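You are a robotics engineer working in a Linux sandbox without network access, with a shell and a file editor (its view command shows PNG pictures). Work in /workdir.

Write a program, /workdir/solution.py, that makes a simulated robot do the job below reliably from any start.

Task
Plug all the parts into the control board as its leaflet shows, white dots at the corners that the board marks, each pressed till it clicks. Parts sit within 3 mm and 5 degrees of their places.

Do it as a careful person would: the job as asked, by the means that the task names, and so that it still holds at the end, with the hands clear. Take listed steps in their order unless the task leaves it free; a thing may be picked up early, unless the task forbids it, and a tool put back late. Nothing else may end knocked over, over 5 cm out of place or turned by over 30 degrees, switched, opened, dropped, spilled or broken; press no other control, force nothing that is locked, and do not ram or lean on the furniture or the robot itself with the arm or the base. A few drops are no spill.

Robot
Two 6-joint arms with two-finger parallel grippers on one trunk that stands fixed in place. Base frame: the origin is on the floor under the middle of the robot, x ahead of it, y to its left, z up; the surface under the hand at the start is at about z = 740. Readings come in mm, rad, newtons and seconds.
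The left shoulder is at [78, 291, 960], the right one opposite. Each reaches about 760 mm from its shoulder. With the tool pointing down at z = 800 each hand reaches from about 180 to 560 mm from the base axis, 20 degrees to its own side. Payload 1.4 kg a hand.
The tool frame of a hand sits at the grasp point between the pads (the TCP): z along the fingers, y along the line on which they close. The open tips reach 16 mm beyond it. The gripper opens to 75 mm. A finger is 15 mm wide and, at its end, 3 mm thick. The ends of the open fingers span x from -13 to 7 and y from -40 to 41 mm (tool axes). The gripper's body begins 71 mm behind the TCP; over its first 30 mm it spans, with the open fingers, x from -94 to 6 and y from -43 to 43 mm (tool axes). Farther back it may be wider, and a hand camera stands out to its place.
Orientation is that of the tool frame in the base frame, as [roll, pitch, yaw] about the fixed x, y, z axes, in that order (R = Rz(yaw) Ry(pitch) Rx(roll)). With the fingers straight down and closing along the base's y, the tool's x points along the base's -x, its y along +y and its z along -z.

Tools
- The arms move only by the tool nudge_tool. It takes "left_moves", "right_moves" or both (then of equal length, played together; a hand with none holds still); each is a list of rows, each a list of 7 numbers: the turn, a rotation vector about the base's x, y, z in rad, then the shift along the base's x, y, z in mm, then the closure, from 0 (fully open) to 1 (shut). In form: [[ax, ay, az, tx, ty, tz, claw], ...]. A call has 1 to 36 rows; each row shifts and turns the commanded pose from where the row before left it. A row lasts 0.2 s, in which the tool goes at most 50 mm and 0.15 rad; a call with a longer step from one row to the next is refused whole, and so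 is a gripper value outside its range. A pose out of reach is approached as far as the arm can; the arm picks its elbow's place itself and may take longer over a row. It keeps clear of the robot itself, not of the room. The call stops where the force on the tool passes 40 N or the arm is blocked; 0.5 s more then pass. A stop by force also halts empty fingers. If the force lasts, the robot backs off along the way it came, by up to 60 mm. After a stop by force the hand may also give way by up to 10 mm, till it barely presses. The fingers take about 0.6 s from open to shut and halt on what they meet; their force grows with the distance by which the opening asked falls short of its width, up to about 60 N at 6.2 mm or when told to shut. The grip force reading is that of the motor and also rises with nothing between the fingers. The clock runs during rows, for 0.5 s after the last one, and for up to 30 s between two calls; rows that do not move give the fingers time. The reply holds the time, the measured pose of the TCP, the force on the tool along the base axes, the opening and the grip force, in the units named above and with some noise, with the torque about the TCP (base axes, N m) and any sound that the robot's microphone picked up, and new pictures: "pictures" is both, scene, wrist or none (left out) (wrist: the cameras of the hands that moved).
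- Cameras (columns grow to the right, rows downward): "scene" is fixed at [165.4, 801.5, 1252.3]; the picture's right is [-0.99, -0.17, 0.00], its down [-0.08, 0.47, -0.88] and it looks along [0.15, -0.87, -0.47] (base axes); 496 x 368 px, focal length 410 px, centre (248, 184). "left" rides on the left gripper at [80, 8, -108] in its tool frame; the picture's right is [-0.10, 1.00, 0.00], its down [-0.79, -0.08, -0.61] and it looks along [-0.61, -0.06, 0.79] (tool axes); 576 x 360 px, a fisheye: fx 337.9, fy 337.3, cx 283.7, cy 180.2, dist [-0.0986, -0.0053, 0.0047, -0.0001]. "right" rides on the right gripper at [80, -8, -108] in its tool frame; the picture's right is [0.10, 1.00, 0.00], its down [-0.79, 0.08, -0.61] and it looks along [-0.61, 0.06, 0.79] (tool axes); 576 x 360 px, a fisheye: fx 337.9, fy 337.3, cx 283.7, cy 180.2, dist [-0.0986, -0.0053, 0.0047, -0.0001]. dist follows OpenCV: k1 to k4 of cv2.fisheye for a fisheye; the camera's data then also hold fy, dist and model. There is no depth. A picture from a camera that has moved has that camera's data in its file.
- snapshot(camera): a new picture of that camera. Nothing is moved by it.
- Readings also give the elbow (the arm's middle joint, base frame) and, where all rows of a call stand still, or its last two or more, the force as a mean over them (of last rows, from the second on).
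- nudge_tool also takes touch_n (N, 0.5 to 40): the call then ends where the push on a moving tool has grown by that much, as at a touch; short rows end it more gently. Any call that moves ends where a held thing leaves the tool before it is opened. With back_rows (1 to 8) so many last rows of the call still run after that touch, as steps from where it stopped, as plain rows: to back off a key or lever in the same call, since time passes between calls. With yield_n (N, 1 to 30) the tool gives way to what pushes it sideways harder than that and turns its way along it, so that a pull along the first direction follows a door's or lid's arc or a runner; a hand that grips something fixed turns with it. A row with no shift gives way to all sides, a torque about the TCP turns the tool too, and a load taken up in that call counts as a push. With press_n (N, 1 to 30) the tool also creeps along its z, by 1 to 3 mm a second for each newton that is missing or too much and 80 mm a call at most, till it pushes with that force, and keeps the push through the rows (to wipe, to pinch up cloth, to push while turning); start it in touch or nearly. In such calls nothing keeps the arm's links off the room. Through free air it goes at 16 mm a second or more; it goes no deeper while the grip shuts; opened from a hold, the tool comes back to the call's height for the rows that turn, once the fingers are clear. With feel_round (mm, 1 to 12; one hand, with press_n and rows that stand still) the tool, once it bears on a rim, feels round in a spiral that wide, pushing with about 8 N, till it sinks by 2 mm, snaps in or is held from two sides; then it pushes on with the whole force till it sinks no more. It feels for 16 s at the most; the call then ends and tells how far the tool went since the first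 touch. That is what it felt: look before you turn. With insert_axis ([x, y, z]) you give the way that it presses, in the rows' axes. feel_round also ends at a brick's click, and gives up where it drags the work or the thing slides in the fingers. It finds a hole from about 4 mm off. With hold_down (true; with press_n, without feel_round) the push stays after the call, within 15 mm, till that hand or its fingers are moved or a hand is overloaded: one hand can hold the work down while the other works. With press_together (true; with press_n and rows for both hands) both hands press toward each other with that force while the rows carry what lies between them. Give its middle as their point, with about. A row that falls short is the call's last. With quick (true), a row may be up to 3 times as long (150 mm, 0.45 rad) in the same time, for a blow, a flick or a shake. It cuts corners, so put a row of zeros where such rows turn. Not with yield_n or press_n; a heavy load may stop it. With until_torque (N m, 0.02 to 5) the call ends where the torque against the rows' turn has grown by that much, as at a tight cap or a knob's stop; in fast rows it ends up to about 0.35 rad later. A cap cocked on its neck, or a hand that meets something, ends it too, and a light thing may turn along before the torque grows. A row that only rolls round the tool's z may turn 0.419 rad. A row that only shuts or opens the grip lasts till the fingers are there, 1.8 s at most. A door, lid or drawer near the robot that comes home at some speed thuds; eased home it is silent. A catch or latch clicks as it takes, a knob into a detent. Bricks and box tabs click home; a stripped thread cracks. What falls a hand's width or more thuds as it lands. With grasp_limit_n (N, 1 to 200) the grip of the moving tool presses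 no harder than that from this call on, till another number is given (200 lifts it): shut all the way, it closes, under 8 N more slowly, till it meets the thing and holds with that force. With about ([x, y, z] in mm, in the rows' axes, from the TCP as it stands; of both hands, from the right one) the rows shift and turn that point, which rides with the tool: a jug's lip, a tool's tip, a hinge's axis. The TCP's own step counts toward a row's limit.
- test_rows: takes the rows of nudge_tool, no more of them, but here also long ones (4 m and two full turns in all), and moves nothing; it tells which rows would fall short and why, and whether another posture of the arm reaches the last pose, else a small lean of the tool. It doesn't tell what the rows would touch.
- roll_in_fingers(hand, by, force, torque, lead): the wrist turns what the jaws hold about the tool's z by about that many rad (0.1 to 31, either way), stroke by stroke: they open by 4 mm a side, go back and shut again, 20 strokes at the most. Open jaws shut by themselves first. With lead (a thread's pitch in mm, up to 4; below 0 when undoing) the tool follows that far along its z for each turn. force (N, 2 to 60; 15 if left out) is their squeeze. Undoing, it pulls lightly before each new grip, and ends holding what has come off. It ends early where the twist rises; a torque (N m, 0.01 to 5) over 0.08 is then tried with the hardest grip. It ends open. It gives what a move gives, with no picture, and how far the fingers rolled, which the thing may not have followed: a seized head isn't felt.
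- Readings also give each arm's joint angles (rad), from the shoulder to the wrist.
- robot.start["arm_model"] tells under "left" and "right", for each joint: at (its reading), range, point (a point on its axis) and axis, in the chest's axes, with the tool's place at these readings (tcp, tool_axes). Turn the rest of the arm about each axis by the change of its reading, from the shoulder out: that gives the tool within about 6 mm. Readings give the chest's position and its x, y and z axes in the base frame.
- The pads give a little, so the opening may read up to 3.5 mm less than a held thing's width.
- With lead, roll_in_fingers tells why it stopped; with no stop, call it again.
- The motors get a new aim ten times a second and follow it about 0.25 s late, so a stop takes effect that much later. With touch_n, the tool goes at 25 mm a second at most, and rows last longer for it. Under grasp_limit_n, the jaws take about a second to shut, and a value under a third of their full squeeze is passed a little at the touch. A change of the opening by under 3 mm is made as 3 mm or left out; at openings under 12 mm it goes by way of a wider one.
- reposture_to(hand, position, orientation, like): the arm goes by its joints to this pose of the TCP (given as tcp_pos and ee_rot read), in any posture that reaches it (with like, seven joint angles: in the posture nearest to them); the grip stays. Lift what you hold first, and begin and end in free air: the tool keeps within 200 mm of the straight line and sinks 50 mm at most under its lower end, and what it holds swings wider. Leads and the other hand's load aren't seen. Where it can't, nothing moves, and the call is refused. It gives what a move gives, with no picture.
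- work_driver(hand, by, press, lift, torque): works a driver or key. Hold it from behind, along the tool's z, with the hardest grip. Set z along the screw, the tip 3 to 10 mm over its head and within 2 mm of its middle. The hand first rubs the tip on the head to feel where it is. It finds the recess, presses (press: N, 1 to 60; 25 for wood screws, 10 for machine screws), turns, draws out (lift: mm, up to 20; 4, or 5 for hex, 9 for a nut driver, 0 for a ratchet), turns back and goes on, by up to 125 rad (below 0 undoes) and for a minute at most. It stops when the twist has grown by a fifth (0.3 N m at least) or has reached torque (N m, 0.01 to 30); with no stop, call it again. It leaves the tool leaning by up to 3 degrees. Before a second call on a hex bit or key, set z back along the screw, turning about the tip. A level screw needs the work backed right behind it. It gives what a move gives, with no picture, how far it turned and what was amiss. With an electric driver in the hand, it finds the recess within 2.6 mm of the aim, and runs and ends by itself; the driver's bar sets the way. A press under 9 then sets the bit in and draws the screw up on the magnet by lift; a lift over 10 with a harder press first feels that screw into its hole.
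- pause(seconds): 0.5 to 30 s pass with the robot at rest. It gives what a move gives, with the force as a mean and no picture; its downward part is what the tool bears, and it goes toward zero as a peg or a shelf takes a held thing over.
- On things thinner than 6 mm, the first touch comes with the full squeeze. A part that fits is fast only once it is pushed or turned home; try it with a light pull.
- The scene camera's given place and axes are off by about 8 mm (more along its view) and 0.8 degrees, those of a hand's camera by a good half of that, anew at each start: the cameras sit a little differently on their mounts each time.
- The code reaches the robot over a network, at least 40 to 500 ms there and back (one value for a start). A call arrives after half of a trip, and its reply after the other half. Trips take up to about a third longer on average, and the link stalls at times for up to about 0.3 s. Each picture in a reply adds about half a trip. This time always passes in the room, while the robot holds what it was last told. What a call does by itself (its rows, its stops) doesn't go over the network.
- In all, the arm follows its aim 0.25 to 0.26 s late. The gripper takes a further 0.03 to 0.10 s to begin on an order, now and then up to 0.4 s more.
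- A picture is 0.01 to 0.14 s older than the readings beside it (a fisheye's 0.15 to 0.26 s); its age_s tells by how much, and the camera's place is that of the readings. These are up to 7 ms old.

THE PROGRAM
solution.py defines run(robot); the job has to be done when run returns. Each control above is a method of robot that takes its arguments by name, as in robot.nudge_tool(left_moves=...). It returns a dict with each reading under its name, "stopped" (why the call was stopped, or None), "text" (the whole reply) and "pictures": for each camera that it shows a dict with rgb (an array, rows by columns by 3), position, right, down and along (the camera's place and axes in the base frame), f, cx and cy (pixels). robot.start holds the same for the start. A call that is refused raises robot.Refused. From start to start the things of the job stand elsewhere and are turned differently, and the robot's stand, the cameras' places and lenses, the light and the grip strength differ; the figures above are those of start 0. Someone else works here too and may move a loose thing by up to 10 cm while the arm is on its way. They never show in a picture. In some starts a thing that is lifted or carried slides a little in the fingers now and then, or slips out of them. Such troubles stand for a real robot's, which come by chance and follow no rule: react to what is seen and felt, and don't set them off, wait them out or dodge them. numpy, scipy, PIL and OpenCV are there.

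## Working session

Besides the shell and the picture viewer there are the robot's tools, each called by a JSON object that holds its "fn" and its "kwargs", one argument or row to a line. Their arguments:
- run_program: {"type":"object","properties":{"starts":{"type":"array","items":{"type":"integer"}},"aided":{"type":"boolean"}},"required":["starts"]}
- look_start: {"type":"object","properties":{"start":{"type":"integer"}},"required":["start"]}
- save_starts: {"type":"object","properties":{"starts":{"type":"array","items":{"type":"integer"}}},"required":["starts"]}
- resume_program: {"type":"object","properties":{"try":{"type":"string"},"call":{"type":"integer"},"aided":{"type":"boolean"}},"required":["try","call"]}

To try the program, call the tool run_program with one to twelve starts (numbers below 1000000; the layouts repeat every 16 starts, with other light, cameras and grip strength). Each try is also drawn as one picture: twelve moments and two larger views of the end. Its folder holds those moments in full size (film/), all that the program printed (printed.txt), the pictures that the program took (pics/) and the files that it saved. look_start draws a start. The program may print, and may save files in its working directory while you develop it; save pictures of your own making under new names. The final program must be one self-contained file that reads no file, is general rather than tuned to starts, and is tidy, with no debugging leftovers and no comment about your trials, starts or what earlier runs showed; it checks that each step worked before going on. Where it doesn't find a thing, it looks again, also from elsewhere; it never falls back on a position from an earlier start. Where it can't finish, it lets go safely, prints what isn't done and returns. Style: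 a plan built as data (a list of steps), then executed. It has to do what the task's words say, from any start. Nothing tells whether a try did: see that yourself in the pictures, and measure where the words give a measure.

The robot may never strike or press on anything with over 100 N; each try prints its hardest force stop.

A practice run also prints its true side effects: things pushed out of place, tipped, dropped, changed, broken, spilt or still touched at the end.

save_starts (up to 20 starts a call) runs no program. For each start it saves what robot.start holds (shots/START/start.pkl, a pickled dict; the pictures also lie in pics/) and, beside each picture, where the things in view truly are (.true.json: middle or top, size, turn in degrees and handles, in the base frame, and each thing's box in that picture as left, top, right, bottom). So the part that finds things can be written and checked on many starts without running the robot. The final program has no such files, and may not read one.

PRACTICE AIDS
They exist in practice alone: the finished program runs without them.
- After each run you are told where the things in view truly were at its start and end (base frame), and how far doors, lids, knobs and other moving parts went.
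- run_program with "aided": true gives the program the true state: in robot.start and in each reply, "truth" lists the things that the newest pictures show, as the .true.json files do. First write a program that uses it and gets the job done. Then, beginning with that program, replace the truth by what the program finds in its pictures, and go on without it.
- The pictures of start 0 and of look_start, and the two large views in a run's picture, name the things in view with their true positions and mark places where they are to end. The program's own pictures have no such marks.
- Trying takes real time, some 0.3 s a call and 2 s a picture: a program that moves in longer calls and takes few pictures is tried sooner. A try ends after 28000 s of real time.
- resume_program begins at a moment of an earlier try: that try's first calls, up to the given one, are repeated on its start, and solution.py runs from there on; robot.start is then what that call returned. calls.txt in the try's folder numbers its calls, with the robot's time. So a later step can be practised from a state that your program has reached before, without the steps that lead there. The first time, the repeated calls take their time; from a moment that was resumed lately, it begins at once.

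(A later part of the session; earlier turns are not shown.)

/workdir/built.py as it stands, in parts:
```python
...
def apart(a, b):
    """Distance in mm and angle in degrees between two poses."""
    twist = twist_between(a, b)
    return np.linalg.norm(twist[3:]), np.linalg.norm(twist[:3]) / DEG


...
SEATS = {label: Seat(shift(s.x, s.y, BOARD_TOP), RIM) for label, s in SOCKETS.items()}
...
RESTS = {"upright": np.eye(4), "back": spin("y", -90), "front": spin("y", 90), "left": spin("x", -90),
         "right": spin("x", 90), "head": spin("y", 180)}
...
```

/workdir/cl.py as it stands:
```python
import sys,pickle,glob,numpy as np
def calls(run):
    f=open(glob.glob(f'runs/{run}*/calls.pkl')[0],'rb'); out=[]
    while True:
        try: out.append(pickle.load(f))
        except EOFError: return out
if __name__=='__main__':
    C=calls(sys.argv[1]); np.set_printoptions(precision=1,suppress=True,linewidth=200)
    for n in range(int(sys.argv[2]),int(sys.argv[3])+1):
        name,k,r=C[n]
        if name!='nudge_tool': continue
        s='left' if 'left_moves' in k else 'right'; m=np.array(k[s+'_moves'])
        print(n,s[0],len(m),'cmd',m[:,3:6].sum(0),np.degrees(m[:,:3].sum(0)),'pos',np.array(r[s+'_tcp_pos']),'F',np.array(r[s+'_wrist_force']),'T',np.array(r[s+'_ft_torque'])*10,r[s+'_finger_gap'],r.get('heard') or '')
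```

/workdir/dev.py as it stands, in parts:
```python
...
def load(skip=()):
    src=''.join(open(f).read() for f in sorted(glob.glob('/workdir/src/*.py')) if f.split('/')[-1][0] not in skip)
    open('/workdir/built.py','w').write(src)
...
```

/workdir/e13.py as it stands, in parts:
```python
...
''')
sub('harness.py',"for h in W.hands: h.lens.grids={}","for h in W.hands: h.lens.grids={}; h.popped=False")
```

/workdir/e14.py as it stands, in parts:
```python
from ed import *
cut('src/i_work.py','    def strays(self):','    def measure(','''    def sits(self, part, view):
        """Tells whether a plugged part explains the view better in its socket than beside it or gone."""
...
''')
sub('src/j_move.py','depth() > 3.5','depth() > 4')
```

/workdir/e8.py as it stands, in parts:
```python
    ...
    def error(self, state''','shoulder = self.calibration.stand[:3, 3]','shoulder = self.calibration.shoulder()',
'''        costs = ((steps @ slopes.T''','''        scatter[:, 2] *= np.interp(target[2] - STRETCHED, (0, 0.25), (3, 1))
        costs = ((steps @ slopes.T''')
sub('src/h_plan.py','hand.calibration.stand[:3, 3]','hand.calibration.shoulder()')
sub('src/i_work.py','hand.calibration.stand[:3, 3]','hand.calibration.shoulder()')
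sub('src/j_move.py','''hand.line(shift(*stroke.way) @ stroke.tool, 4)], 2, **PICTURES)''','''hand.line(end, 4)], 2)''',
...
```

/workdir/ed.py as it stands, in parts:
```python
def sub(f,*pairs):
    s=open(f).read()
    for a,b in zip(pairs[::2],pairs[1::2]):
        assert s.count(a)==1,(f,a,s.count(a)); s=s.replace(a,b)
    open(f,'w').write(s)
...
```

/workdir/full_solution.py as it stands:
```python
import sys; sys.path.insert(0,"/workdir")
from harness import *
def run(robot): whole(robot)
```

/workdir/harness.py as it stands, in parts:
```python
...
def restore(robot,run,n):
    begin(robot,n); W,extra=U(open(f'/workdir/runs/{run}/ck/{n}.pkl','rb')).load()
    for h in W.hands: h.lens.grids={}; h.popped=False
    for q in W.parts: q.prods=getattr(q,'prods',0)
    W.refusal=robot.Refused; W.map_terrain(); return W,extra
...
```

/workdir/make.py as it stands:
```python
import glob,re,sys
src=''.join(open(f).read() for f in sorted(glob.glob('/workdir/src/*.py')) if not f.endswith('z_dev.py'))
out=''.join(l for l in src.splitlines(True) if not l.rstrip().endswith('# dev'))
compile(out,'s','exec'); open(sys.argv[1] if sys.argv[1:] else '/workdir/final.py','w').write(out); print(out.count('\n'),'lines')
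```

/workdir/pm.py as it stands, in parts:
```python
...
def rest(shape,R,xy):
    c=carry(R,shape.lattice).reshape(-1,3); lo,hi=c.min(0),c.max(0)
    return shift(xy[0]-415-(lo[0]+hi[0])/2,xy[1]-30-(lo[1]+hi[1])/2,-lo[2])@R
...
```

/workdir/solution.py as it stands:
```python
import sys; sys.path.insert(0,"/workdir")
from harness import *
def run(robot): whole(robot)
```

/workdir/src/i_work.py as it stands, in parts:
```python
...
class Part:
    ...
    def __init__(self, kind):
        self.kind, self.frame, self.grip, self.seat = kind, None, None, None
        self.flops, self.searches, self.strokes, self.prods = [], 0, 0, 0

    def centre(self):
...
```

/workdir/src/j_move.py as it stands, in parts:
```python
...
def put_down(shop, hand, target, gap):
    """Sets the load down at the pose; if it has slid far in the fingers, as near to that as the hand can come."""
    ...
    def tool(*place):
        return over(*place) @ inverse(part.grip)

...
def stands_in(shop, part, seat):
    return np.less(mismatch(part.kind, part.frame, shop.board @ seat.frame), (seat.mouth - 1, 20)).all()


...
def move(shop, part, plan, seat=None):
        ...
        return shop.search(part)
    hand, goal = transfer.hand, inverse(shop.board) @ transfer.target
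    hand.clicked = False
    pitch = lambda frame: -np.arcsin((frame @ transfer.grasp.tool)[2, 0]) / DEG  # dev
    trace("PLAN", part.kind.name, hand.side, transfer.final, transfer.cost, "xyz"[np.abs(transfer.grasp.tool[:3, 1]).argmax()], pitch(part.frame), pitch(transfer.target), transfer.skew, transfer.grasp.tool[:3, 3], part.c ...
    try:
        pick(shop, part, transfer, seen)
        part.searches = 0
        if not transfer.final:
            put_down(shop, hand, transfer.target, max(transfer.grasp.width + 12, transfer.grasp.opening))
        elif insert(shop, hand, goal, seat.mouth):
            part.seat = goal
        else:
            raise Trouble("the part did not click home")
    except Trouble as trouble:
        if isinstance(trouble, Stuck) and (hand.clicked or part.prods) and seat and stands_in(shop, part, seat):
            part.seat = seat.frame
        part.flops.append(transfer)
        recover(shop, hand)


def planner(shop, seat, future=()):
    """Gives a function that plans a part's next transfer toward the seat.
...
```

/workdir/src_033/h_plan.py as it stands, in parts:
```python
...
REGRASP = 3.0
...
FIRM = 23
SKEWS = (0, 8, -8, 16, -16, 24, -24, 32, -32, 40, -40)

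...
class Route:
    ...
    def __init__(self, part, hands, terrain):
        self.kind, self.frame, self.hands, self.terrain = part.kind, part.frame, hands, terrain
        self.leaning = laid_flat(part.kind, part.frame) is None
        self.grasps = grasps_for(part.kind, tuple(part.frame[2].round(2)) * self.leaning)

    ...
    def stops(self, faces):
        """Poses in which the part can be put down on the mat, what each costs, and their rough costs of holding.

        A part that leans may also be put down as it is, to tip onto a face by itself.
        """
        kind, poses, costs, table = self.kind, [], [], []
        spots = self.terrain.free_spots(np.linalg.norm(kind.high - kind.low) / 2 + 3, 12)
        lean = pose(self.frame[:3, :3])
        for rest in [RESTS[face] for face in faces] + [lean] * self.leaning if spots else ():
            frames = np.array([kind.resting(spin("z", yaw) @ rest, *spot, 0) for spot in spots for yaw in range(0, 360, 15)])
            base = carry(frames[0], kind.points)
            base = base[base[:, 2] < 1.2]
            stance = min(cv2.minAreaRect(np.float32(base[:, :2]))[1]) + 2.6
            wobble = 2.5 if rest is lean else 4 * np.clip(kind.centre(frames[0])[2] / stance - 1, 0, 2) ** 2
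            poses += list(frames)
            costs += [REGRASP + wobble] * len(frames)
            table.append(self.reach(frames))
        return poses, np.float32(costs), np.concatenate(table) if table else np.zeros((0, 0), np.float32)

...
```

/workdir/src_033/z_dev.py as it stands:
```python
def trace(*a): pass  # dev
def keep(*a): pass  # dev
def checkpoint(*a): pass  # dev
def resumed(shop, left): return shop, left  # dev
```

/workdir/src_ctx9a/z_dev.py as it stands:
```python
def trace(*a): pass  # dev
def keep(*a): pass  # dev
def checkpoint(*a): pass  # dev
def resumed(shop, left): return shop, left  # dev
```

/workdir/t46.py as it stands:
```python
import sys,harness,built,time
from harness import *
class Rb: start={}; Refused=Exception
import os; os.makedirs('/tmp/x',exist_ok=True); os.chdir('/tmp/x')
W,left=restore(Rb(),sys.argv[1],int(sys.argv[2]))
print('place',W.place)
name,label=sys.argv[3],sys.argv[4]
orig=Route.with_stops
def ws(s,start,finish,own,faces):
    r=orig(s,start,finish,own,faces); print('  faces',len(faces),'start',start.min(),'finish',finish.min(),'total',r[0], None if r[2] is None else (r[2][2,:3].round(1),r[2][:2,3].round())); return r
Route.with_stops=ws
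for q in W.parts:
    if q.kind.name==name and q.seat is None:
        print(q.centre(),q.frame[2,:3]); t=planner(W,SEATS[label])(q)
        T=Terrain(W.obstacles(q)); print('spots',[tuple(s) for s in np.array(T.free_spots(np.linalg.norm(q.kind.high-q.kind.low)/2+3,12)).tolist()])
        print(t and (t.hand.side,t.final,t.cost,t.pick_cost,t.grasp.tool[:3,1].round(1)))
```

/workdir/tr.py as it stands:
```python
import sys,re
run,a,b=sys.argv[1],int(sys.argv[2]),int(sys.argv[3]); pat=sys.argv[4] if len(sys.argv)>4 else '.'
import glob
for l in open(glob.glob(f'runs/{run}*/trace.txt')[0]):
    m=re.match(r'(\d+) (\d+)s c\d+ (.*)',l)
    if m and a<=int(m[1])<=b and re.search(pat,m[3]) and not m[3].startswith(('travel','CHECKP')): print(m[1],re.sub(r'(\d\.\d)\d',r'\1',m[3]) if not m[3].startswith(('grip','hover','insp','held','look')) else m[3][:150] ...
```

```bash
cd /workdir; for r in runs/042_*; do echo $r $(stat -c %y $r/ck/4.pkl | cut -c12-19) $(stat -c %y $r/trace.txt | cut -c12-19); done; cat ed.py
python3 - <<'E'
from ed import *
sub('src/h_plan.py','''        self.kind, self.frame, self.hands, self.terrain = part.kind, part.frame, hands, terrain
''','''        self.kind, self.frame, self.stood, self.hands, self.terrain = part.kind, part.frame, part.stood, hands, terrain
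''')
sub('src/h_plan.py','''        A part that leans may also be put down as it is, to tip onto a face by itself.
''','''        A part that leans may also be put down as it is, to tip onto a face by itself. A face costs more each time.
''')
sub('src/h_plan.py','''            poses += list(frames)
            costs += [REGRASP + wobble] * len(frames)
''','''            wobble += 3 * (rest is TOP_HEAVY.get(kind.name)) + 1.5 * sum(rest[2, :3] @ up > 0.97 for up in self.stood)
            poses += list(frames)
            costs += [REGRASP + wobble] * len(frames)
''')
sub('src/h_plan.py','''SKEWS = (0, 8,''','''TOP_HEAVY = {"driver": RESTS["left"]}
SKEWS = (0, 8,''')
sub('src/i_work.py','''        self.flops, self.searches, self.strokes, self.prods = [], 0, 0, 0
''','''        self.flops, self.stood, self.searches, self.strokes, self.prods = [], [], 0, 0, 0
''')
sub('src/j_move.py','''        if not transfer.final:
            put_down(''','''        if not transfer.final:
            part.stood.append(transfer.target[2, :3])
            put_down(''')
sub('src/j_move.py','''        if isinstance(trouble, Stuck) and (hand.clicked or part.prods) and seat and stands_in(shop, part, seat):
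            part.seat = seat.frame
''','''        latched = isinstance(trouble, Stuck) and (hand.clicked or part.prods and not hand.popped)
        if latched and seat and apart(part.frame, shop.board @ seat.frame)[0] < 18:
            part.seat = seat.frame
''')
sub('harness.py','''q.prods=getattr(q,'prods',0)''','''q.prods=getattr(q,'prods',0); q.stood=getattr(q,'stood',[])''')
E
python3 dev.py; python3 t46.py 042_start70 94 driver "DRV A"
cat > t48.py <<'E'
import sys,harness,built,time,glob
from harness import *
class Rb: start={}; Refused=Exception
import os; os.makedirs('/tmp/x',exist_ok=True); os.chdir('/tmp/x')
W,left=restore(Rb(),'042_start70',94)
d=pickle.load(open('/workdir/runs/042_start70/keep/0128_inspect.pkl','rb'))
q=W.parts[1]; q.frame=d['parts'][1][1]
for i in range(7):
    t=planner(W,SEATS['DRV A'])(q)
    print(q.frame[2,:3].round(2),t.hand.side,t.final,round(t.cost,1),round(t.pick_cost,1),t.grasp.tool[:3,1].round(1),t.target[2,:3].round(1),t.target[:2,3].round())
    if t.final: break
    q.stood.append(t.target[2,:3]); 
    if t.target[2,1]>-0.9: q.frame=t.target
E
python3 t48.py
```

```text
runs/042_start67 02:53:07 03:38:00
runs/042_start70 02:53:10 03:24:31
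runs/042_start74 02:53:08 03:40:57
runs/042_start75 02:53:46 03:31:13
runs/042_start79 02:53:03 03:38:36
def sub(f,*pairs):
    s=open(f).read()
    for a,b in zip(pairs[::2],pairs[1::2]):
        assert s.count(a)==1,(f,a,s.count(a)); s=s.replace(a,b)
    open(f,'w').write(s)
def cut(f,a,b,new):
    s=open(f).read(); i=s.index(a); j=s.index(b,i) if b else len(s); open(f,'w').write(s[:i]+new+s[j:])
place [520.21778223 -19.26240806 742.6869722 ]
[-109.38019508  205.63755196    8.52136321] [0.99987519 0.00831185 0.01343543]
  faces 2 start 0.0 finish 2.4985378 total inf None
  faces 5 start 0.0 finish 2.4985378 total 13.338728 (array([ 0., -1.,  0.]), array([-128.,  -64.]))
spots [(-115, 5), (-125, -75), (-115, 50), (-110, 105), (-140, 140), (-150, -115), (-145, 260), (-120, 205), (-145, -265), (-55, -220), (120, 0), (-65, 205)]
('left', False, np.float32(13.338728), np.float32(0.0), array([0., 0., 1.]))
[-188.76333418  140.55274896    4.70527899] [ 0.87161515  0.48202562 -0.08909734]
  faces 2 start 0.0 finish 2.4985378 total 11.696236 (array([1., 0., 0.]), array([-105.,   10.]))
spots [(-115, 5), (-125, -75), (-115, 50), (-110, 105), (-145, 135), (-150, -115), (-145, 260), (-145, -265), (-55, -220), (120, 0), (-65, 205), (115, -135)]
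('left', False, np.float32(11.696236), np.float32(0.0), array([0., 1., 0.]))
[-0.05 -0.94 -0.32] right False 11.0 0.0 [1. 0. 0.] [ 0. -1.  0.] [-142. -123.]
[-0.05 -0.94 -0.32] right False 11.7 0.0 [0. 0. 1.] [-1.  0.  0.] [-142. -107.]
[-1.  0.  0.] right False 6.4 0.0 [-0. -1. -0.] [0. 0. 1.] [-150. -115.]
[0. 0. 1.] left True 2.5 0.0 [0. 1. 0.] [0. 0. 1.] [ 4. 17.]
```

```bash
cd /workdir; python3 make.py; cp full_solution.py solution.py
```

```text
2420 lines
```

{"fn": "run_program", "kwargs": {
  "starts": [70,89,80,81,82,84,85]
}}

```text
start 70: the program ran to its end; ended at 2250 s after 757 calls; force stops 1, the hardest at 40 N; side effects: none; picture: runs/043_start70/film.png
truly, at the start (base frame, mm): processor module middle [396.0, -20.0, 758.0], turned 96.0 degrees; regulator module middle [324.0, 256.0, 753.0], turned -66.0 degrees; receiver module middle [347.0, -7.0, 758.0], turned 124.0 degrees; motor driver middle [327.0, 120.0, 753.0], turned -172.0 degrees; motor driver middle [406.0, 185.0, 756.0], turned -157.0 degrees; plug-in relay middle [363.0, 60.0, 756.0], turned 175.0 degrees; plug-in relay middle [349.0, 188.0, 756.0], turned -145.0 degrees; green blade fuse middle [570.0, -310.0, 752.0], turned -146.0 degrees; orange blade fuse middle [320.0, -263.0, 748.0], turned 172.0 degrees; red blade fuse middle [644.0, -42.0, 752.0], turned 50.0 degrees; two-way terminal block middle [656.0, 54.0, 755.0], turned 72.0 degrees; two-way terminal block middle [501.0, -258.0, 755.0], turned -122.0 degrees; three-way terminal block middle [691.0, -265.0, 751.0], turned 142.0 degrees; four-way terminal block middle [386.0, -245.0, 755.0], turned 158.0 degrees; speed knob middle [582.0, 114.0, 756.0], turned -74.0 degrees; folded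 club t-shirt middle [480.0, -468.0, 771.0], turned -89.0 degrees
truly, at the end (base frame, mm): processor module middle [470.0, -56.0, 775.0], turned -90.0 degrees; regulator module middle [518.0, -76.0, 775.0], turned -91.0 degrees; receiver module middle [518.0, -110.0, 776.0], turned -90.0 degrees; motor driver middle [518.0, -4.0, 777.0], turned -91.0 degrees; motor driver middle [518.0, -40.0, 777.0], turned -90.0 degrees; plug-in relay middle [518.0, 68.0, 781.0], turned 89.0 degrees; plug-in relay middle [518.0, 32.0, 781.0], turned 90.0 degrees; green blade fuse middle [470.0, 68.0, 781.0], turned 90.0 degrees; orange blade fuse middle [470.0, 30.0, 780.0], turned 90.0 degrees; red blade fuse middle [470.0, -8.0, 780.0], turned 89.0 degrees; two-way terminal block middle [563.0, 68.0, 777.0], turned -90.0 degrees; two-way terminal block middle [563.0, 26.0, 777.0], turned -90.0 degrees; three-way terminal block middle [563.0, -28.0, 777.0], turned -90.0 degrees; four-way terminal block middle [563.0, -90.0, 777.0], turned -89.0 degrees; speed knob middle [470.0, -108.0, 786.0], turned -63.0 degrees; dusting brush middle [390.0, 465.0, 783.0], turned -90.0 degrees
All parts have clicked home.
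cpu 325 MB 477

start 89: the program ran to its end; ended at 1396 s after 467 calls; force stops 0; side effects: none; picture: runs/043_start89/film.png
truly, at the start (base frame, mm): processor module middle [308.0, 51.0, 758.0], turned 122.0 degrees; regulator module middle [337.0, 140.0, 757.0], turned 41.0 degrees; receiver module middle [598.0, -134.0, 758.0], turned -168.0 degrees; motor driver middle [468.0, 100.0, 756.0], turned 107.0 degrees; motor driver middle [273.0, 175.0, 748.0], turned 112.0 degrees; plug-in relay middle [510.0, 213.0, 756.0], turned 128.0 degrees; plug-in relay middle [289.0, -170.0, 756.0], turned -174.0 degrees; green blade fuse middle [287.0, -125.0, 752.0], turned 117.0 degrees; orange blade fuse middle [348.0, -122.0, 752.0], turned 153.0 degrees; red blade fuse middle [275.0, -35.0, 749.0], turned -179.0 degrees; two-way terminal block middle [350.0, 20.0, 755.0], turned -20.0 degrees; two-way terminal block middle [408.0, -253.0, 755.0], turned 149.0 degrees; three-way terminal block middle [473.0, -237.0, 755.0], turned -113.0 degrees; four-way terminal block middle [610.0, -343.0, 755.0], turned 95.0 degrees; speed knob middle [320.0, 211.0, 756.0], turned 26.0 degrees; control board middle [465.0, -70.0, 768.0], turned -90.0 degrees
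truly, at the end (base frame, mm): processor module middle [432.0, -94.0, 775.0], turned -96.0 degrees; regulator module middle [478.0, -119.0, 775.0], turned -97.0 degrees; receiver module middle [475.0, -153.0, 776.0], turned -95.0 degrees; motor driver middle [482.0, -83.0, 777.0], turned -96.0 degrees; motor driver middle [486.0, -48.0, 777.0], turned -96.0 degrees; plug-in relay middle [489.0, -12.0, 781.0], turned 83.0 degrees; plug-in relay middle [493.0, 24.0, 781.0], turned 85.0 degrees; green blade fuse middle [445.0, 29.0, 780.0], turned 85.0 degrees; orange blade fuse middle [441.0, -9.0, 780.0], turned 84.0 degrees; red blade fuse middle [437.0, -47.0, 780.0], turned -96.0 degrees; two-way terminal block middle [537.0, 19.0, 777.0], turned -97.0 degrees; two-way terminal block middle [533.0, -22.0, 777.0], turned -96.0 degrees; three-way terminal block middle [527.0, -76.0, 777.0], turned -96.0 degrees; four-way terminal block middle [521.0, -138.0, 777.0], turned -96.0 degrees; speed knob middle [427.0, -146.0, 786.0], turned 16.0 degrees; dusting brush middle [340.0, 415.0, 783.0], turned -90.0 degrees
All parts have clicked home.
cpu 261 MB 451

start 80: the program ran to its end; ended at 1854 s after 650 calls; force stops 0; side effects: none; picture: runs/043_start80/film.png
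truly, at the start (base frame, mm): processor module middle [542.0, -42.0, 758.0], turned -153.0 degrees; regulator module middle [432.0, 302.0, 757.0], turned 69.0 degrees; receiver module middle [552.0, 13.0, 758.0], turned 73.0 degrees; motor driver middle [213.0, 316.0, 751.0], turned -63.0 degrees; motor driver middle [529.0, 158.0, 756.0], turned 105.0 degrees; plug-in relay middle [539.0, 91.0, 756.0], turned -37.0 degrees; plug-in relay middle [562.0, 185.0, 756.0], turned 86.0 degrees; green blade fuse middle [401.0, -217.0, 752.0], turned 18.0 degrees; orange blade fuse middle [520.0, -98.0, 752.0], turned -84.0 degrees; red blade fuse middle [484.0, -124.0, 752.0], turned 82.0 degrees; two-way terminal block middle [354.0, -209.0, 755.0], turned 10.0 degrees; two-way terminal block middle [510.0, -253.0, 755.0], turned 164.0 degrees; three-way terminal block middle [288.0, -9.0, 755.0], turned -9.0 degrees; four-way terminal block middle [553.0, -91.0, 755.0], turned -54.0 degrees; speed knob middle [225.0, 193.0, 752.0], turned -56.0 degrees; folded club t-shirt middle [380.0, -418.0, 771.0], turned -89.0 degrees
truly, at the end (base frame, mm): processor module middle [371.0, -6.0, 775.0], turned -90.0 degrees; regulator module middle [419.0, -26.0, 775.0], turned -89.0 degrees; receiver module middle [419.0, -60.0, 776.0], turned -90.0 degrees; motor driver middle [419.0, 46.0, 777.0], turned -90.0 degrees; motor driver middle [419.0, 10.0, 777.0], turned -89.0 degrees; plug-in relay middle [419.0, 82.0, 781.0], turned 90.0 degrees; plug-in relay middle [419.0, 118.0, 781.0], turned 90.0 degrees; green blade fuse middle [371.0, 118.0, 780.0], turned -91.0 degrees; orange blade fuse middle [371.0, 80.0, 780.0], turned 89.0 degrees; red blade fuse middle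 [371.0, 42.0, 780.0], turned -90.0 degrees; two-way terminal block middle [464.0, 76.0, 777.0], turned -91.0 degrees; two-way terminal block middle [464.0, 118.0, 777.0], turned -91.0 degrees; three-way terminal block middle [464.0, 22.0, 777.0], turned -90.0 degrees; four-way terminal block middle [464.0, -40.0, 777.0], turned -90.0 degrees; speed knob middle [371.0, -58.0, 786.0], turned 140.0 degrees; folded club t-shirt middle [380.0, -418.0, 771.0], turned -89.0 degrees
All parts have clicked home.
cpu 394 MB 462

start 81: the program ran to its end; ended at 1423 s after 495 calls; force stops 0; side effects: none; picture: runs/043_start81/film.png
truly, at the start (base frame, mm): processor module middle [325.0, 148.0, 758.0], turned -148.0 degrees; regulator module middle [412.0, 246.0, 757.0], turned 29.0 degrees; receiver module middle [649.0, 345.0, 750.0], turned 173.0 degrees; motor driver middle [513.0, 365.0, 756.0], turned 13.0 degrees; motor driver middle [344.0, 63.0, 756.0], turned -57.0 degrees; plug-in relay middle [402.0, 305.0, 756.0], turned -70.0 degrees; plug-in relay middle [590.0, 103.0, 756.0], turned 101.0 degrees; green blade fuse middle [304.0, -174.0, 752.0], turned -46.0 degrees; orange blade fuse middle [294.0, 77.0, 752.0], turned -26.0 degrees; red blade fuse middle [356.0, -42.0, 752.0], turned 51.0 degrees; two-way terminal block middle [610.0, -214.0, 755.0], turned -38.0 degrees; two-way terminal block middle [344.0, -127.0, 755.0], turned 78.0 degrees; three-way terminal block middle [551.0, -195.0, 755.0], turned -52.0 degrees; four-way terminal block middle [571.0, 24.0, 755.0], turned -69.0 degrees; speed knob middle [538.0, 303.0, 756.0], turned -39.0 degrees; control board middle [465.0, 80.0, 768.0], turned -90.0 degrees
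truly, at the end (base frame, mm): processor module middle [421.0, 44.0, 775.0], turned -90.0 degrees; regulator module middle [469.0, 24.0, 775.0], turned -89.0 degrees; receiver module middle [469.0, -10.0, 776.0], turned -90.0 degrees; motor driver middle [469.0, 60.0, 777.0], turned -89.0 degrees; motor driver middle [469.0, 96.0, 777.0], turned -91.0 degrees; plug-in relay middle [469.0, 168.0, 781.0], turned -90.0 degrees; plug-in relay middle [469.0, 132.0, 781.0], turned 89.0 degrees; green blade fuse middle [421.0, 168.0, 780.0], turned 91.0 degrees; orange blade fuse middle [421.0, 130.0, 780.0], turned 91.0 degrees; red blade fuse middle [421.0, 92.0, 780.0], turned 90.0 degrees; two-way terminal block middle [513.0, 126.0, 777.0], turned -90.0 degrees; two-way terminal block middle [513.0, 168.0, 777.0], turned -90.0 degrees; three-way terminal block middle [513.0, 72.0, 777.0], turned -90.0 degrees; four-way terminal block middle [513.0, 10.0, 777.0], turned -90.0 degrees; speed knob middle [421.0, -8.0, 786.0], turned -52.0 degrees; flux jar middle [345.0, 465.0, 765.0], turned -90.0 degrees
All parts have clicked home.
cpu 241 MB 456

start 82: the program ran to its end; ended at 2177 s after 589 calls; force stops 0; side effects: none; picture: runs/043_start82/film.png
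truly, at the start (base frame, mm): processor module middle [597.0, 254.0, 749.0], turned -103.0 degrees; regulator module middle [360.0, 219.0, 757.0], turned -176.0 degrees; receiver module middle [290.0, 100.0, 758.0], turned -33.0 degrees; motor driver middle [540.0, 258.0, 756.0], turned 52.0 degrees; motor driver middle [554.0, 126.0, 756.0], turned -60.0 degrees; plug-in relay middle [225.0, 272.0, 752.0], turned 173.0 degrees; plug-in relay middle [530.0, 24.0, 756.0], turned 55.0 degrees; green blade fuse middle [526.0, -77.0, 752.0], turned -122.0 degrees; orange blade fuse middle [239.0, -173.0, 752.0], turned -79.0 degrees; red blade fuse middle [239.0, -87.0, 752.0], turned -176.0 degrees; two-way terminal block middle [341.0, -237.0, 755.0], turned 124.0 degrees; two-way terminal block middle [496.0, -266.0, 755.0], turned 154.0 degrees; three-way terminal block middle [395.0, -250.0, 755.0], turned 46.0 degrees; four-way terminal block middle [440.0, -219.0, 755.0], turned 3.0 degrees; speed knob middle [261.0, 8.0, 756.0], turned 149.0 degrees; control board middle [415.0, -20.0, 768.0], turned -90.0 degrees
truly, at the end (base frame, mm): processor module middle [371.0, -56.0, 775.0], turned -91.0 degrees; regulator module middle [419.0, -76.0, 775.0], turned -91.0 degrees; receiver module middle [419.0, -110.0, 776.0], turned -89.0 degrees; motor driver middle [419.0, -40.0, 777.0], turned -89.0 degrees; motor driver middle [419.0, -4.0, 777.0], turned -90.0 degrees; plug-in relay middle [419.0, 32.0, 781.0], turned 90.0 degrees; plug-in relay middle [419.0, 68.0, 781.0], turned 91.0 degrees; green blade fuse middle [371.0, 68.0, 780.0], turned 89.0 degrees; orange blade fuse middle [371.0, 30.0, 781.0], turned -90.0 degrees; red blade fuse middle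 [370.0, -8.0, 780.0], turned 90.0 degrees; two-way terminal block middle [463.0, 26.0, 777.0], turned -90.0 degrees; two-way terminal block middle [463.0, 68.0, 777.0], turned -90.0 degrees; three-way terminal block middle [464.0, -28.0, 777.0], turned -91.0 degrees; four-way terminal block middle [464.0, -90.0, 777.0], turned -91.0 degrees; speed knob middle [371.0, -108.0, 786.0], turned 143.0 degrees; dusting brush middle [290.0, 465.0, 783.0], turned -90.0 degrees
All parts have clicked home.
cpu 429 MB 446

start 84: the program ran to its end; ended at 1791 s after 545 calls; force stops 0; side effects: none; picture: runs/043_start84/film.png
truly, at the start (base frame, mm): processor module middle [488.0, 362.0, 758.0], turned -149.0 degrees; regulator module middle [341.0, 196.0, 757.0], turned 40.0 degrees; receiver module middle [291.0, 303.0, 758.0], turned -116.0 degrees; motor driver middle [269.0, 167.0, 748.0], turned -41.0 degrees; motor driver middle [323.0, 344.0, 756.0], turned 5.0 degrees; plug-in relay middle [432.0, 279.0, 756.0], turned 115.0 degrees; plug-in relay middle [419.0, 386.0, 754.0], turned 167.0 degrees; green blade fuse middle [399.0, -204.0, 752.0], turned -63.0 degrees; orange blade fuse middle [568.0, -206.0, 752.0], turned -90.0 degrees; red blade fuse middle [465.0, -133.0, 752.0], turned 132.0 degrees; two-way terminal block middle [576.0, 230.0, 755.0], turned -107.0 degrees; two-way terminal block middle [586.0, 136.0, 755.0], turned -36.0 degrees; three-way terminal block middle [321.0, 126.0, 755.0], turned 16.0 degrees; four-way terminal block middle [598.0, -9.0, 755.0], turned -78.0 degrees; speed knob middle [520.0, 283.0, 756.0], turned 63.0 degrees; flux jar middle [345.0, 465.0, 765.0], turned -90.0 degrees
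truly, at the end (base frame, mm): processor module middle [420.0, 44.0, 775.0], turned -90.0 degrees; regulator module middle [468.0, 24.0, 775.0], turned -89.0 degrees; receiver module middle [469.0, -10.0, 776.0], turned -90.0 degrees; motor driver middle [468.0, 60.0, 777.0], turned -90.0 degrees; motor driver middle [468.0, 96.0, 777.0], turned -89.0 degrees; plug-in relay middle [468.0, 133.0, 781.0], turned 90.0 degrees; plug-in relay middle [468.0, 169.0, 781.0], turned 89.0 degrees; green blade fuse middle [420.0, 168.0, 780.0], turned -90.0 degrees; orange blade fuse middle [420.0, 130.0, 781.0], turned -91.0 degrees; red blade fuse middle [420.0, 92.0, 780.0], turned -90.0 degrees; two-way terminal block middle [512.0, 169.0, 777.0], turned -90.0 degrees; two-way terminal block middle [512.0, 127.0, 777.0], turned -90.0 degrees; three-way terminal block middle [513.0, 73.0, 777.0], turned -89.0 degrees; four-way terminal block middle [513.0, 11.0, 777.0], turned -90.0 degrees; speed knob middle [421.0, -8.0, 786.0], turned 172.0 degrees; flux jar middle [345.0, 465.0, 765.0], turned -90.0 degrees
All parts have clicked home.
cpu 291 MB 452

start 85: the program ran to its end; ended at 1700 s after 590 calls; force stops 0; side effects: none; picture: runs/043_start85/film.png
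truly, at the start (base frame, mm): processor module middle [514.0, 83.0, 758.0], turned 104.0 degrees; regulator module middle [418.0, 86.0, 757.0], turned -126.0 degrees; receiver module middle [250.0, 187.0, 758.0], turned 109.0 degrees; motor driver middle [363.0, 146.0, 756.0], turned -22.0 degrees; motor driver middle [297.0, 3.0, 756.0], turned -99.0 degrees; plug-in relay middle [549.0, 226.0, 756.0], turned 89.0 degrees; plug-in relay middle [266.0, -77.0, 756.0], turned 140.0 degrees; green blade fuse middle [238.0, -116.0, 752.0], turned 13.0 degrees; orange blade fuse middle [451.0, -208.0, 752.0], turned -106.0 degrees; red blade fuse middle [267.0, 69.0, 752.0], turned -78.0 degrees; two-way terminal block middle [407.0, -281.0, 755.0], turned -57.0 degrees; two-way terminal block middle [547.0, -256.0, 755.0], turned -16.0 degrees; three-way terminal block middle [354.0, -314.0, 755.0], turned -74.0 degrees; four-way terminal block middle [506.0, -312.0, 755.0], turned -48.0 degrees; speed knob middle [439.0, 223.0, 756.0], turned -22.0 degrees; dusting brush middle [290.0, 415.0, 783.0], turned -90.0 degrees
truly, at the end (base frame, mm): processor module middle [371.0, -106.0, 775.0], turned -90.0 degrees; regulator module middle [419.0, -126.0, 775.0], turned -90.0 degrees; receiver module middle [419.0, -160.0, 776.0], turned -90.0 degrees; motor driver middle [419.0, -54.0, 777.0], turned -91.0 degrees; motor driver middle [419.0, -90.0, 777.0], turned -91.0 degrees; plug-in relay middle [419.0, -18.0, 781.0], turned -90.0 degrees; plug-in relay middle [419.0, 18.0, 781.0], turned 90.0 degrees; green blade fuse middle [371.0, 18.0, 780.0], turned 90.0 degrees; orange blade fuse middle [371.0, -20.0, 780.0], turned 89.0 degrees; red blade fuse middle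 [371.0, -58.0, 780.0], turned 90.0 degrees; two-way terminal block middle [464.0, 18.0, 777.0], turned -90.0 degrees; two-way terminal block middle [464.0, -24.0, 777.0], turned -91.0 degrees; three-way terminal block middle [464.0, -78.0, 777.0], turned -90.0 degrees; four-way terminal block middle [464.0, -140.0, 777.0], turned -90.0 degrees; speed knob middle [371.0, -158.0, 786.0], turned 130.0 degrees; dusting brush middle [290.0, 415.0, 783.0], turned -90.0 degrees
All parts have clicked home.
cpu 364 MB 448
```

```bash
cd /workdir; for r in runs/043_*; do echo == $r $(grep "^heard" $r/replies.txt | sort | uniq -c | tr '\n' ' ') plans $(grep -c PLAN $r/trace.txt); grep -E "TROUBLE|STOPPED|SEARCH|CLIPPED|ASTRAY|NOROOM|RAKE|gone|PROD|STRAY|BOARD|HEARD|CRASH" $r/trace.txt | cut -c1-100 | grep -v blocked ; done
```

```text
== runs/043_start70 15 heard: snap plans 34
22 131s c50 RAKE orange terminal right [173.27 -246.01 0.56] [-14.10 -5.13 -0.00] -1.27 [5.09 67.39 
30 171s c64 RAKE orange terminal right [178.68 -244.64 1.22] [-18.79 6.84 -0.00] -1.46 [4.77 64.99 7
53 270s c90 TROUBLE the fingers did not get round the part
66 322s c103 RAKE red fuse right [128.13 -21.04 4.45] [-30.64 -25.71 -0.00] -3.36 [25.66 69.64 57.86
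73 354s c108 RAKE red fuse right [100.57 -49.63 4.45] [-0.00 -60.00 -0.00] -0.19 [13.17 73.60 51.19 
121 515s c143 TROUBLE the fingers did not grip the part as planned
268 876s c189 TROUBLE the fingers did not get round the part
457 1375s c238 TROUBLE the part is no longer there
459 1385s c239 SEARCH orange terminal 1
522 1624s c270 TROUBLE the part did not click home
650 1949s c298 STOPPED stopped in row 1 (right hand): the force on the tool passed its limit at 40 N
651 1951s c298 TROUBLE the fingers did not grip the part as planned
654 1958s c301 SEARCH orange fuse 1
754 2234s c324 BOARD [0.80 0.81] [0.11 0.04 0.81]
== runs/043_start80 15 heard: snap plans 36
127 323s c99 TROUBLE the part did not click home
129 329s c102 PROD driver left [-130 0] 0.00
144 386s c125 TROUBLE the fingers did not get round the part
204 551s c170 TROUBLE the part did not click home
207 565s c174 PROD driver left [-130 0] 0.00
273 734s c198 TROUBLE the fingers did not get round the part
646 1832s c390 BOARD [0.83 0.83] [-0.04 -0.19 1.28]
== runs/043_start81 15 heard: snap plans 32
492 1406s c238 BOARD [0.78 0.78] [0.04 -0.61 1.01]
== runs/043_start82 1 heard: pop 16 heard: snap plans 38
31 178s c59 SEARCH processor 1
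427 1624s c338 HEARD pop
442 1660s c341 BOARD [0.85 0.85] [0.09 0.20 0.41]
446 1689s c348 CLIPPED
446 1689s c348 TROUBLE the left arm was stopped on its way
585 2151s c426 BOARD [0.76 0.76] [-0.03 0.29 0.59]
== runs/043_start84 15 heard: snap plans 37
141 499s c117 TROUBLE the fingers did not get round the part
157 567s c133 TROUBLE the part is no longer there
542 1772s c288 BOARD [0.82 0.82] [0.31 -1.14 1.31]
== runs/043_start85 15 heard: snap plans 36
21 119s c48 SEARCH processor 1
587 1682s c361 BOARD [0.79 0.78] [0.17 0.57 1.13]
== runs/043_start89 15 heard: snap plans 31
151 523s c127 TROUBLE the fingers did not get round the part
360 1104s c212 TROUBLE the fingers did not get round the part
380 1182s c230 BOARD [0.33 0.83] [-5.74 14.35 6.50]
464 1380s c258 BOARD [0.78 0.78] [-5.83 15.41 7.76]
```

```bash
cd /workdir; python3 tr.py 043_start70 636 664 | grep -v " miss " | cut -c1-150; python3 cl.py 043_start70 644 652 | cut -c1-160; echo; python3 tr.py 043_start89 350 382 | grep -v " miss " | cut -c1-150; python3 cl.py 043_start89 354 378 | cut -c1-160
```

```text
637 pressed 14 6.6 False [4.6 -2.0 8.6]
639 STOPPED stopped in row 4 (left hand): the arm was blocked; the commanded pose is now the measured one
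639 pressed 21 8.4 True [0.1 -0.4 0.8]
640 after [-1.0 0.5 -0.2 1.2 -0.6 1.1]
642 DONE plug the red fuse into 50 A
644 look right 0.87 [2.55 0.34] [0.10 -0.78 1.27]
644 inspect orange fuse 0.53 0.88 [3.81 14.43] True
644 PLAN orange fuse right False 8.8 z 5.0 5.0 0 [14.4 -1.2 15.0] [-195.9 -243.4 -3.5]
645 look right 0.73 [7.08 1.01] [0.17 -1.72 -1.28]
645 hover 0.33 0.71 [-0.00 0.01 0.65 1.55 -0.39 0.04]
646 down [0.4 1.3 -1.5]
647 down [0.2 0.1 -1.6]
648 down [0.2 0.3 -1.7]
649 down [0.2 0.1 -1.9]
650 STOPPED stopped in row 1 (right hand): the force on the tool passed its limit at 40 N (the readings are from after the stop); the commanded pose i
650 closed 0.0 30.0
651 TROUBLE the fingers did not grip the part as planned
653 look right 0.68 [5.36 1.25] [0.20 -1.97 -2.99]
653 inspect orange fuse 0.17 0.59 [6.66 97.49] True
654 look right 0.72 [2.15 0.66] [0.20 -2.22 -4.87]
654 inspect orange fuse 0.14 0.58 [0.91 2.00] True
654 SEARCH orange fuse 1
655 look right 0.78 [4.23 0.52] [0.12 -2.16 -2.27]
656 look right 0.78 [6.96 0.88] [0.03 -1.26 -0.75]
657 look right 0.82 [2.32 0.28] [0.10 -0.73 0.36]
657 found orange fuse [0.5 [-194.3 -250.4 -3.1] [1.0 0.0 0.0]]
658 look right 0.86 [2.54 0.16] [0.10 -0.72 0.31]
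658 inspect orange fuse 0.52 0.89 [1.50 0.83] True
658 PLAN orange fuse right False 9.2 z -15.0 -15.0 0 [14.3 2.3 15.0] [-195.7 -250.0 -3.5]
659 look right 0.75 [3.80 1.35] [0.19 -1.56 1.16]
659 hover 0.36 0.81 [-0.00 0.01 -0.02 0.24 -0.12 0.01]
660 down [-1.0 -1.0 -1.7]
661 down [0.0 -0.0 -0.2]
662 closed 28.7 30.0
662 look right 0.72 [3.28 0.94] [0.29 -1.76 1.39]
662 held True 0.58 0.81 [-0.03 0.22 0.86 0.74 -0.23 -0.03]
663 lifted 35.0 33.6 -1.6
664 look right 0.86 [0.96 0.44] [-0.28 -1.31 0.67]
664 grip 0 [0.84 0.84 0.85 0.85] [353.00 347.00 338.00 336.00 353.00] 0.00 [-0.20 -0.20 0.10 -0.10 -0.00 -0.10]
644 r 33 cmd [  18.9  152.7 -240.4] [-31.6  75.5 101.9] pos [ 315.3 -249.8  796.2] F [-1.1 -1.2  0.6] T [-0.2 -0.3 -0.4] 75.0 
645 r 20 cmd [  5.3 -18.9  -4.2] [ -4.1  -4.7 -93.4] pos [ 317.4 -263.2  791.6] F [-2.6 -1.   0.8] T [0.5 0.3 0.5] 38.9 
646 r 7 cmd [ -9.7  -3.4 -30.7] [-0.3  1.8  0.2] pos [ 315.1 -264.4  763.4] F [0.  0.2 0.3] T [0. 0. 0.] 38.9 
647 r 4 cmd [4.3 1.5 4.6] [ 0.7 -0.9 -0.1] pos [ 315.3 -265.6  763.3] F [-1.7  0.4  0.1] T [ 0.  -0.1  0. ] 38.9 
648 r 4 cmd [-0.1  0.6 -0.1] [0.1 0.  1. ] pos [ 315.4 -265.5  763.3] F [-1.8  0.4  0.3] T [-0.1 -0.1 -0.4] 38.9 
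649 r 4 cmd [ 0.1 -0.  -0. ] [-0.   0.   0.3] pos [ 315.5 -265.7  763.3] F [-1.8 -0.7 -0.1] T [ 0.3  0.3 -0.3] 38.9 
650 r 4 cmd [0. 0. 0.] [ 0. -0. -0.] pos [ 317.  -264.4  764.7] F [0.5 0.7 0.9] T [-0.3 -0.2 -0.1] 0.0 
651 r 4 cmd [-0.  0.  0.] [-0.  0. -0.] pos [ 316.9 -264.3  764.7] F [-0.2  0.2  0.7] T [0.2 0.1 0.1] 42.8 
652 r 6 cmd [ 5.1  0.3 41.9] [ 0.2 -1.2 -0.2] pos [ 316.  -265.1  797.9] F [ 1.  -0.1 -1.4] T [-0.2  0.   0. ] 42.8 

351 pressed 14 10.4 False [1.7 -0.6 13.5]
353 pressed 21 13.8 True [-1.9 1.2 19.3]
354 after [0.0 0.1 0.2 -0.6 0.5 0.2]
356 DONE plug the green terminal into MOTOR B
358 look right 0.80 [1.55 0.30] [0.04 -0.27 0.37]
358 inspect red fuse 0.54 0.88 [1.54 3.36] False
358 PLAN red fuse right False 8.3 z -24.6 45.0 0 [12.3 3.8 15.0] [-191.8 35.8 1.4]
359 look right 0.85 [0.22 0.29] [0.09 -0.24 0.12]
359 hover 0.43 0.84 [-3.81 20.21 -0.36 -0.13 0.24 -4.05]
360 down [7.3 14.9 -22.3]
360 TROUBLE the fingers did not get round the part
363 look left 0.72 [1.32 0.24] [0.16 0.90 0.10]
363 inspect red fuse 0.38 0.87 [4.53 21.12] False
363 PLAN red fuse left False 8.5 z -24.3 45.0 0 [12.3 3.8 15.0] [-192.0 36.3 0.9]
364 look left 0.81 [0.31 0.34] [0.12 1.13 0.63]
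364 hover 0.35 0.90 [0.05 0.21 -0.59 0.16 -0.26 -0.66]
365 down [-1.7 -0.9 -1.8]
366 down [-0.2 0.1 -2.0]
367 down [0.4 1.7 -0.1]
368 closed 28.9 30.0
368 look left 0.82 [0.70 0.28] [0.14 1.46 0.95]
368 held True 0.79 0.91 [-0.02 0.03 0.18 -0.59 -0.12 0.01]
369 lifted 35.0 32.9 -1.0
370 look left 0.66 [0.73 0.09] [-0.00 3.00 1.81]
370 grip 0 [0.89 0.89 0.87 0.77] [246.00 245.00 246.00 298.00 246.00] 0.00 [0.30 -0.40 -0.10 0.10 -0.00 0.10]
371 put [-0.1 -0.7 -0.1 1.4 -2.2 -0.3]
374 look left 0.56 [0.95 0.30] [0.22 5.24 3.13]
374 inspect red fuse 0.44 0.76 [0.76 0.57] True
374 PLAN red fuse left True 2.5 x -35.0 55.0 0 [0.0 6.8 25.3] [-129.1 108.5 14.5]
375 look left 0.60 [0.34 0.22] [-0.09 6.90 4.57]
375 hover 0.17 0.74 [0.00 0.00 -1.00 -0.09 0.27 0.00]
376 down [0.0 -0.6 -0.5]
377 closed 7.8 8.9
377 look left 0.55 [2.87 0.76] [-0.47 8.96 5.73]
377 held True 0.57 0.73 [0.12 -0.07 -0.24 -1.07 -0.99 -0.01]
378 lifted 35.0 33.1 0.6
379 look left 0.42 [5.41 1.07] [-0.45 10.61 6.20]
379 grip 0 [0.51 0.49 0.48 0.34] [268.00 269.00 270.00 259.00 268.00] 0.00 [0.10 -0.00 -0.10 0.00 -0.00 0.00]
379 boardfit 0.2
380 boardfit 0.3
380 boardfit 0.8
380 BOARD [0.3 0.8] [-5.7 14.3 6.5]
380 look left 0.75 [1.50 0.15] [-5.78 14.53 8.08]
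381 look left 0.79 [0.78 0.38] [-5.67 14.36 8.40]
381 grip 0 [0.41 0.41 0.43 0.34] [223.00 223.00 223.00 214.00 223.00] 0.00 [0.10 -0.10 -0.00 0.00 -0.00 0.00]
382 above [0 0] [0.2 0.1 -0.1 -0.9 0.0 9.7]
354 l 6 cmd [ 70.9 -48.1  90. ] [-10.2 -16.8   0.7] pos [505.2 -30.9 800.4] F [-0.9  0.3  0.5] T [ 0.  -0.9  0.2] 14.0 
355 l 4 cmd [-0.  0. -0.] [ 0.  0. -0.] pos [505.2 -31.  800.4] F [ 1.  -1.   0.7] T [-0.2  0.1 -0.1] 21.0 
356 l 6 cmd [ 7.1 -2.5 57.8] [-1.1 -2.3  0.3] pos [505.3 -29.7 832.6] F [-0.6 -0.1 -1.2] T [-0.4 -0.2 -0.1] 21.0 
357 l 25 cmd [-208.3  433.6  175.6] [ 10.7 -35.2  27.9] pos [ 298.9  400.  1030.4] F [-0.2 -0.4  0.7] T [-0.3  0.5  0.2] 21.0 
358 r 20 cmd [ -12.2  356.8 -235.9] [25.3 60.5  1.4] pos [286.2 -47.1 793.8] F [-1.5 -0.9 -0.9] T [0.4 0.  0.4] 75.0 
359 r 14 cmd [-10.6   6.9   6.2] [14.2 34.5 39.4] pos [278.6 -37.6 802.7] F [-2.8 -1.7  0.6] T [-0.4 -0.8  0.4] 39.0 
360 r 12 cmd [ 30.8  19.  -73.2] [ 3.6 11.3 -0.7] pos [294.2 -22.4 785.3] F [-6.4 -3.   7. ] T [-1.9 -3.3 -5.1] 38.8 
361 r 7 cmd [28.3 29.  63. ] [ 5.6 -9.  -1.1] pos [305.   -9.9 782.3] F [-1.5  0.7 -2.2] T [-1.4  1.8 -5.1] 39.2 
362 r 28 cmd [ -36.7 -412.5  239.9] [-19.7 -93.7 -46.8] pos [ 301.6 -400.5 1032.5] F [0.2 0.3 0.9] T [0.3 0.5 0. ] 39.0 
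363 l 23 cmd [ -25.3 -452.3 -232. ] [ -3.3  60.  -51.4] pos [275.5 -51.2 799.3] F [-2.   2.   0.4] T [-0.3 -0.3 -0.3] 74.8 
364 l 11 cmd [-6.1 12.  -0.3] [ 9.2 29.7 23.6] pos [270.4 -39.3 801.4] F [-2.5  2.9  1.6] T [-0.1 -0.2 -0.4] 38.8 
365 l 9 cmd [ -1.1  -3.9 -39.2] [-1.2 -0.2 -2.1] pos [270.  -42.3 764.9] F [-2.2  2.4  0.8] T [ 0.4 -0.3  0.3] 38.8 
366 l 4 cmd [-1.8  3.1  8.9] [ 2.1 -0.9  0.1] pos [268.8 -41.2 765.6] F [ 0.6  0.  -0.4] T [ 0.1 -0.4 -0.3] 38.8 
367 l 4 cmd [-2.8  1.3 -9.6] [-0.3  1.8  0.3] pos [267.2 -39.8 764.4] F [-0.5  0.7  0.1] T [ 0.1 -0.5  0.2] 38.8 
368 l 4 cmd [ 0. -0. -0.] [-0. -0.  0.] pos [266.8 -39.9 764.2] F [-2.6  1.   0.6] T [ 0.3 -0.4 -0.2] 28.9 
369 l 6 cmd [ 6.9 -4.4 54.8] [-1.6 -2.2 -0.2] pos [267.6 -39.  797.9] F [ 0.3 -0.9 -1. ] T [-0.3 -0.6  0.2] 28.9 
370 l 24 cmd [ 52.   90.3 -18.9] [-32.2 -68.9 -36.7] pos [321.3  41.8 798.3] F [-1.3 -0.3  1.6] T [-0.1  0.3 -0.2] 28.9 
371 l 8 cmd [ -0.1   0.3 -27. ] [-0.4  0.7 -0.4] pos [324.3  41.9 772.9] F [-0.9 -0.1  1.8] T [0.7 0.1 0.3] 28.9 
372 l 4 cmd [0. 0. 0.] [ 0.  0. -0.] pos [324.5  42.7 772.7] F [0.2 0.  1.7] T [ 0.4 -0.2  0.3] 41.9 
373 l 6 cmd [ 7.1 -7.4 49.3] [-1.3 -1.6  0.2] pos [326.5  41.7 808. ] F [-0.2  1.  -1.4] T [-0.1 -0.4  0.3] 41.9 
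374 l 18 cmd [ -9.9 -12.2  -5.4] [ 47.1   9.7 -69.8] pos [325.1  25.9 816.5] F [-0.7  1.4  1.4] T [ 0.2 -0.3  0. ] 74.9 
375 l 29 cmd [21.7 13.3 -3.8] [ 22.7  62.7 153. ] pos [340.5  40.1 809.1] F [-2.6  0.8  0.6] T [ 0.2 -0.3 -0.1] 18.4 
376 l 9 cmd [  3.8   3.1 -39.6] [-0.2 -1.6 -1.3] pos [342.3  42.7 772.4] F [-3.3  0.7  0.3] T [-0.2  0.3  0.2] 18.4 
377 l 4 cmd [ 0. -0.  0.] [-0. -0.  0.] pos [342.5  42.6 772.3] F [-3.1  0.8  1.6] T [0.  0.1 0. ] 7.8 
378 l 6 cmd [ 3.1 -3.  51.8] [-0.4 -1.   0.3] pos [342.9  42.6 805.7] F [-0.4  0.1  0.6] T [ 0.2 -0.4  0. ] 7.8 
```

```bash
cd /workdir; python3 tr.py 043_start82 412 452 "PLAN|above|entered|leaned|pressed|after|lifted|TROUBLE|DONE|HEARD|STOPPED|CLIP|travel|put|grip" | cut -c1-150; python3 tr.py 043_start80 100 140 "PLAN|above|entered|leaned|pressed|after|lifted|TROUBLE|DONE|HEARD|STOPPED|CLIP|prod|PROD|put|grip" | cut -c1-130;
```

```text
415 lifted 35.0 33.6 -1.1
416 grip 0 [0.76 0.77 0.76 0.75] [153.00 152.00 150.00 162.00 234.00] 0.00 [0.30 -0.20 0.10 -0.10 -0.10 -0.00]
420 above [0 0] [0.4 -0.4 -0.5 0.2 -0.6 8.0]
421 entered [0.1 -0.3 -0.5 -0.7 -1.0 1.9]
422 leaned [0.1 -0.2 -0.4 -0.6 -0.2 0.6]
424 pressed 14 9.7 False [-0.8 -0.4 13.3]
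426 pressed 21 12.6 True [2.6 -1.8 20.3]
427 HEARD pop
427 after [-0.4 -0.9 -0.6 -0.7 -1.2 0.2]
428 lifted 22 19.7 -1.9
429 grip 0 [0.78 0.78 0.78 0.62] [128.00 128.00 126.00 153.00 221.00] 0.00 [0.30 -0.20 0.10 0.00 -0.10 0.00]
431 above [0 0] [0.0 -0.2 0.1 0.0 0.3 9.8]
432 entered [-0.2 -0.1 0.1 -0.5 0.1 1.8]
433 leaned [-0.2 -0.2 0.1 -0.3 0.1 0.6]
435 pressed 14 9.5 False [2.4 -1.6 13.8]
437 pressed 21 12.4 True [-0.9 -1.0 18.5]
438 after [-0.9 -1.0 0.0 -0.0 -0.9 0.6]
443 DONE plug the green terminal into MOTOR B
445 PLAN red fuse left False 21.7 y 50.0 -40.0 0 [-12.4 0.0 27.4] [-176.5 -66.5 4.4]
446 CLIPPED
446 TROUBLE the left arm was stopped on its way
449 PLAN red fuse right False 15.1 y -5.0 -5.0 0 [-14.3 0.0 17.7] [-176.5 -66.4 4.4]
100 pressed 21 9.1 False [-0.5 -0.3 19.9]
102 pressed 27 14.5 False [-1.4 1.0 25.9]
104 STOPPED stopped in row 4 (left hand): the arm was blocked; the commanded pose is now the measured one
104 pressed 32 5.6 False [-0.2 1.2 3.6]
106 STOPPED stopped in row 8 (left hand): the arm was blocked; the commanded pose is now the measured one
106 pressed 36 6.1 False [1.6 0.7 3.1]
107 after [-0.1 -0.6 -1.2 -0.8 -2.1 4.2]
108 lifted 22 21.0 -1.3
109 grip 0 [0.82 0.83 0.88 0.88] [183.00 182.00 176.00 176.00 325.00] 0.00 [0.60 -0.10 0.00 -0.00 0.00 -0.00]
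112 above [-1.3 0] [0.6 0.0 -0.0 -1.4 -0.4 11.4]
113 entered [0.5 0.0 -0.1 -1.3 -1.1 3.7]
114 leaned [0.8 -0.0 0.1 -0.0 1.0 2.9]
116 pressed 14 8.3 False [-0.8 -1.5 11.9]
118 pressed 21 9.8 False [-1.0 0.4 19.9]
120 pressed 27 13.8 False [-1.5 0.8 25.0]
122 pressed 32 16.5 False [-1.8 0.7 30.0]
124 STOPPED stopped in row 4 (left hand): the arm was blocked; the commanded pose is now the measured one
124 pressed 36 7.4 False [0.6 0.3 3.0]
125 after [0.5 -0.5 -0.6 -1.0 -1.8 3.4]
127 TROUBLE the part did not click home
129 PROD driver left [-130 0] 0.0
135 prodding [0.3 -0.5 0.4]
137 pressed 14 inf False [0.6 -0.5 12.4]
139 pressed 21 inf True [0.4 -0.1 20.1]
140 prodded [1.2 -0.6 -0.6]
```

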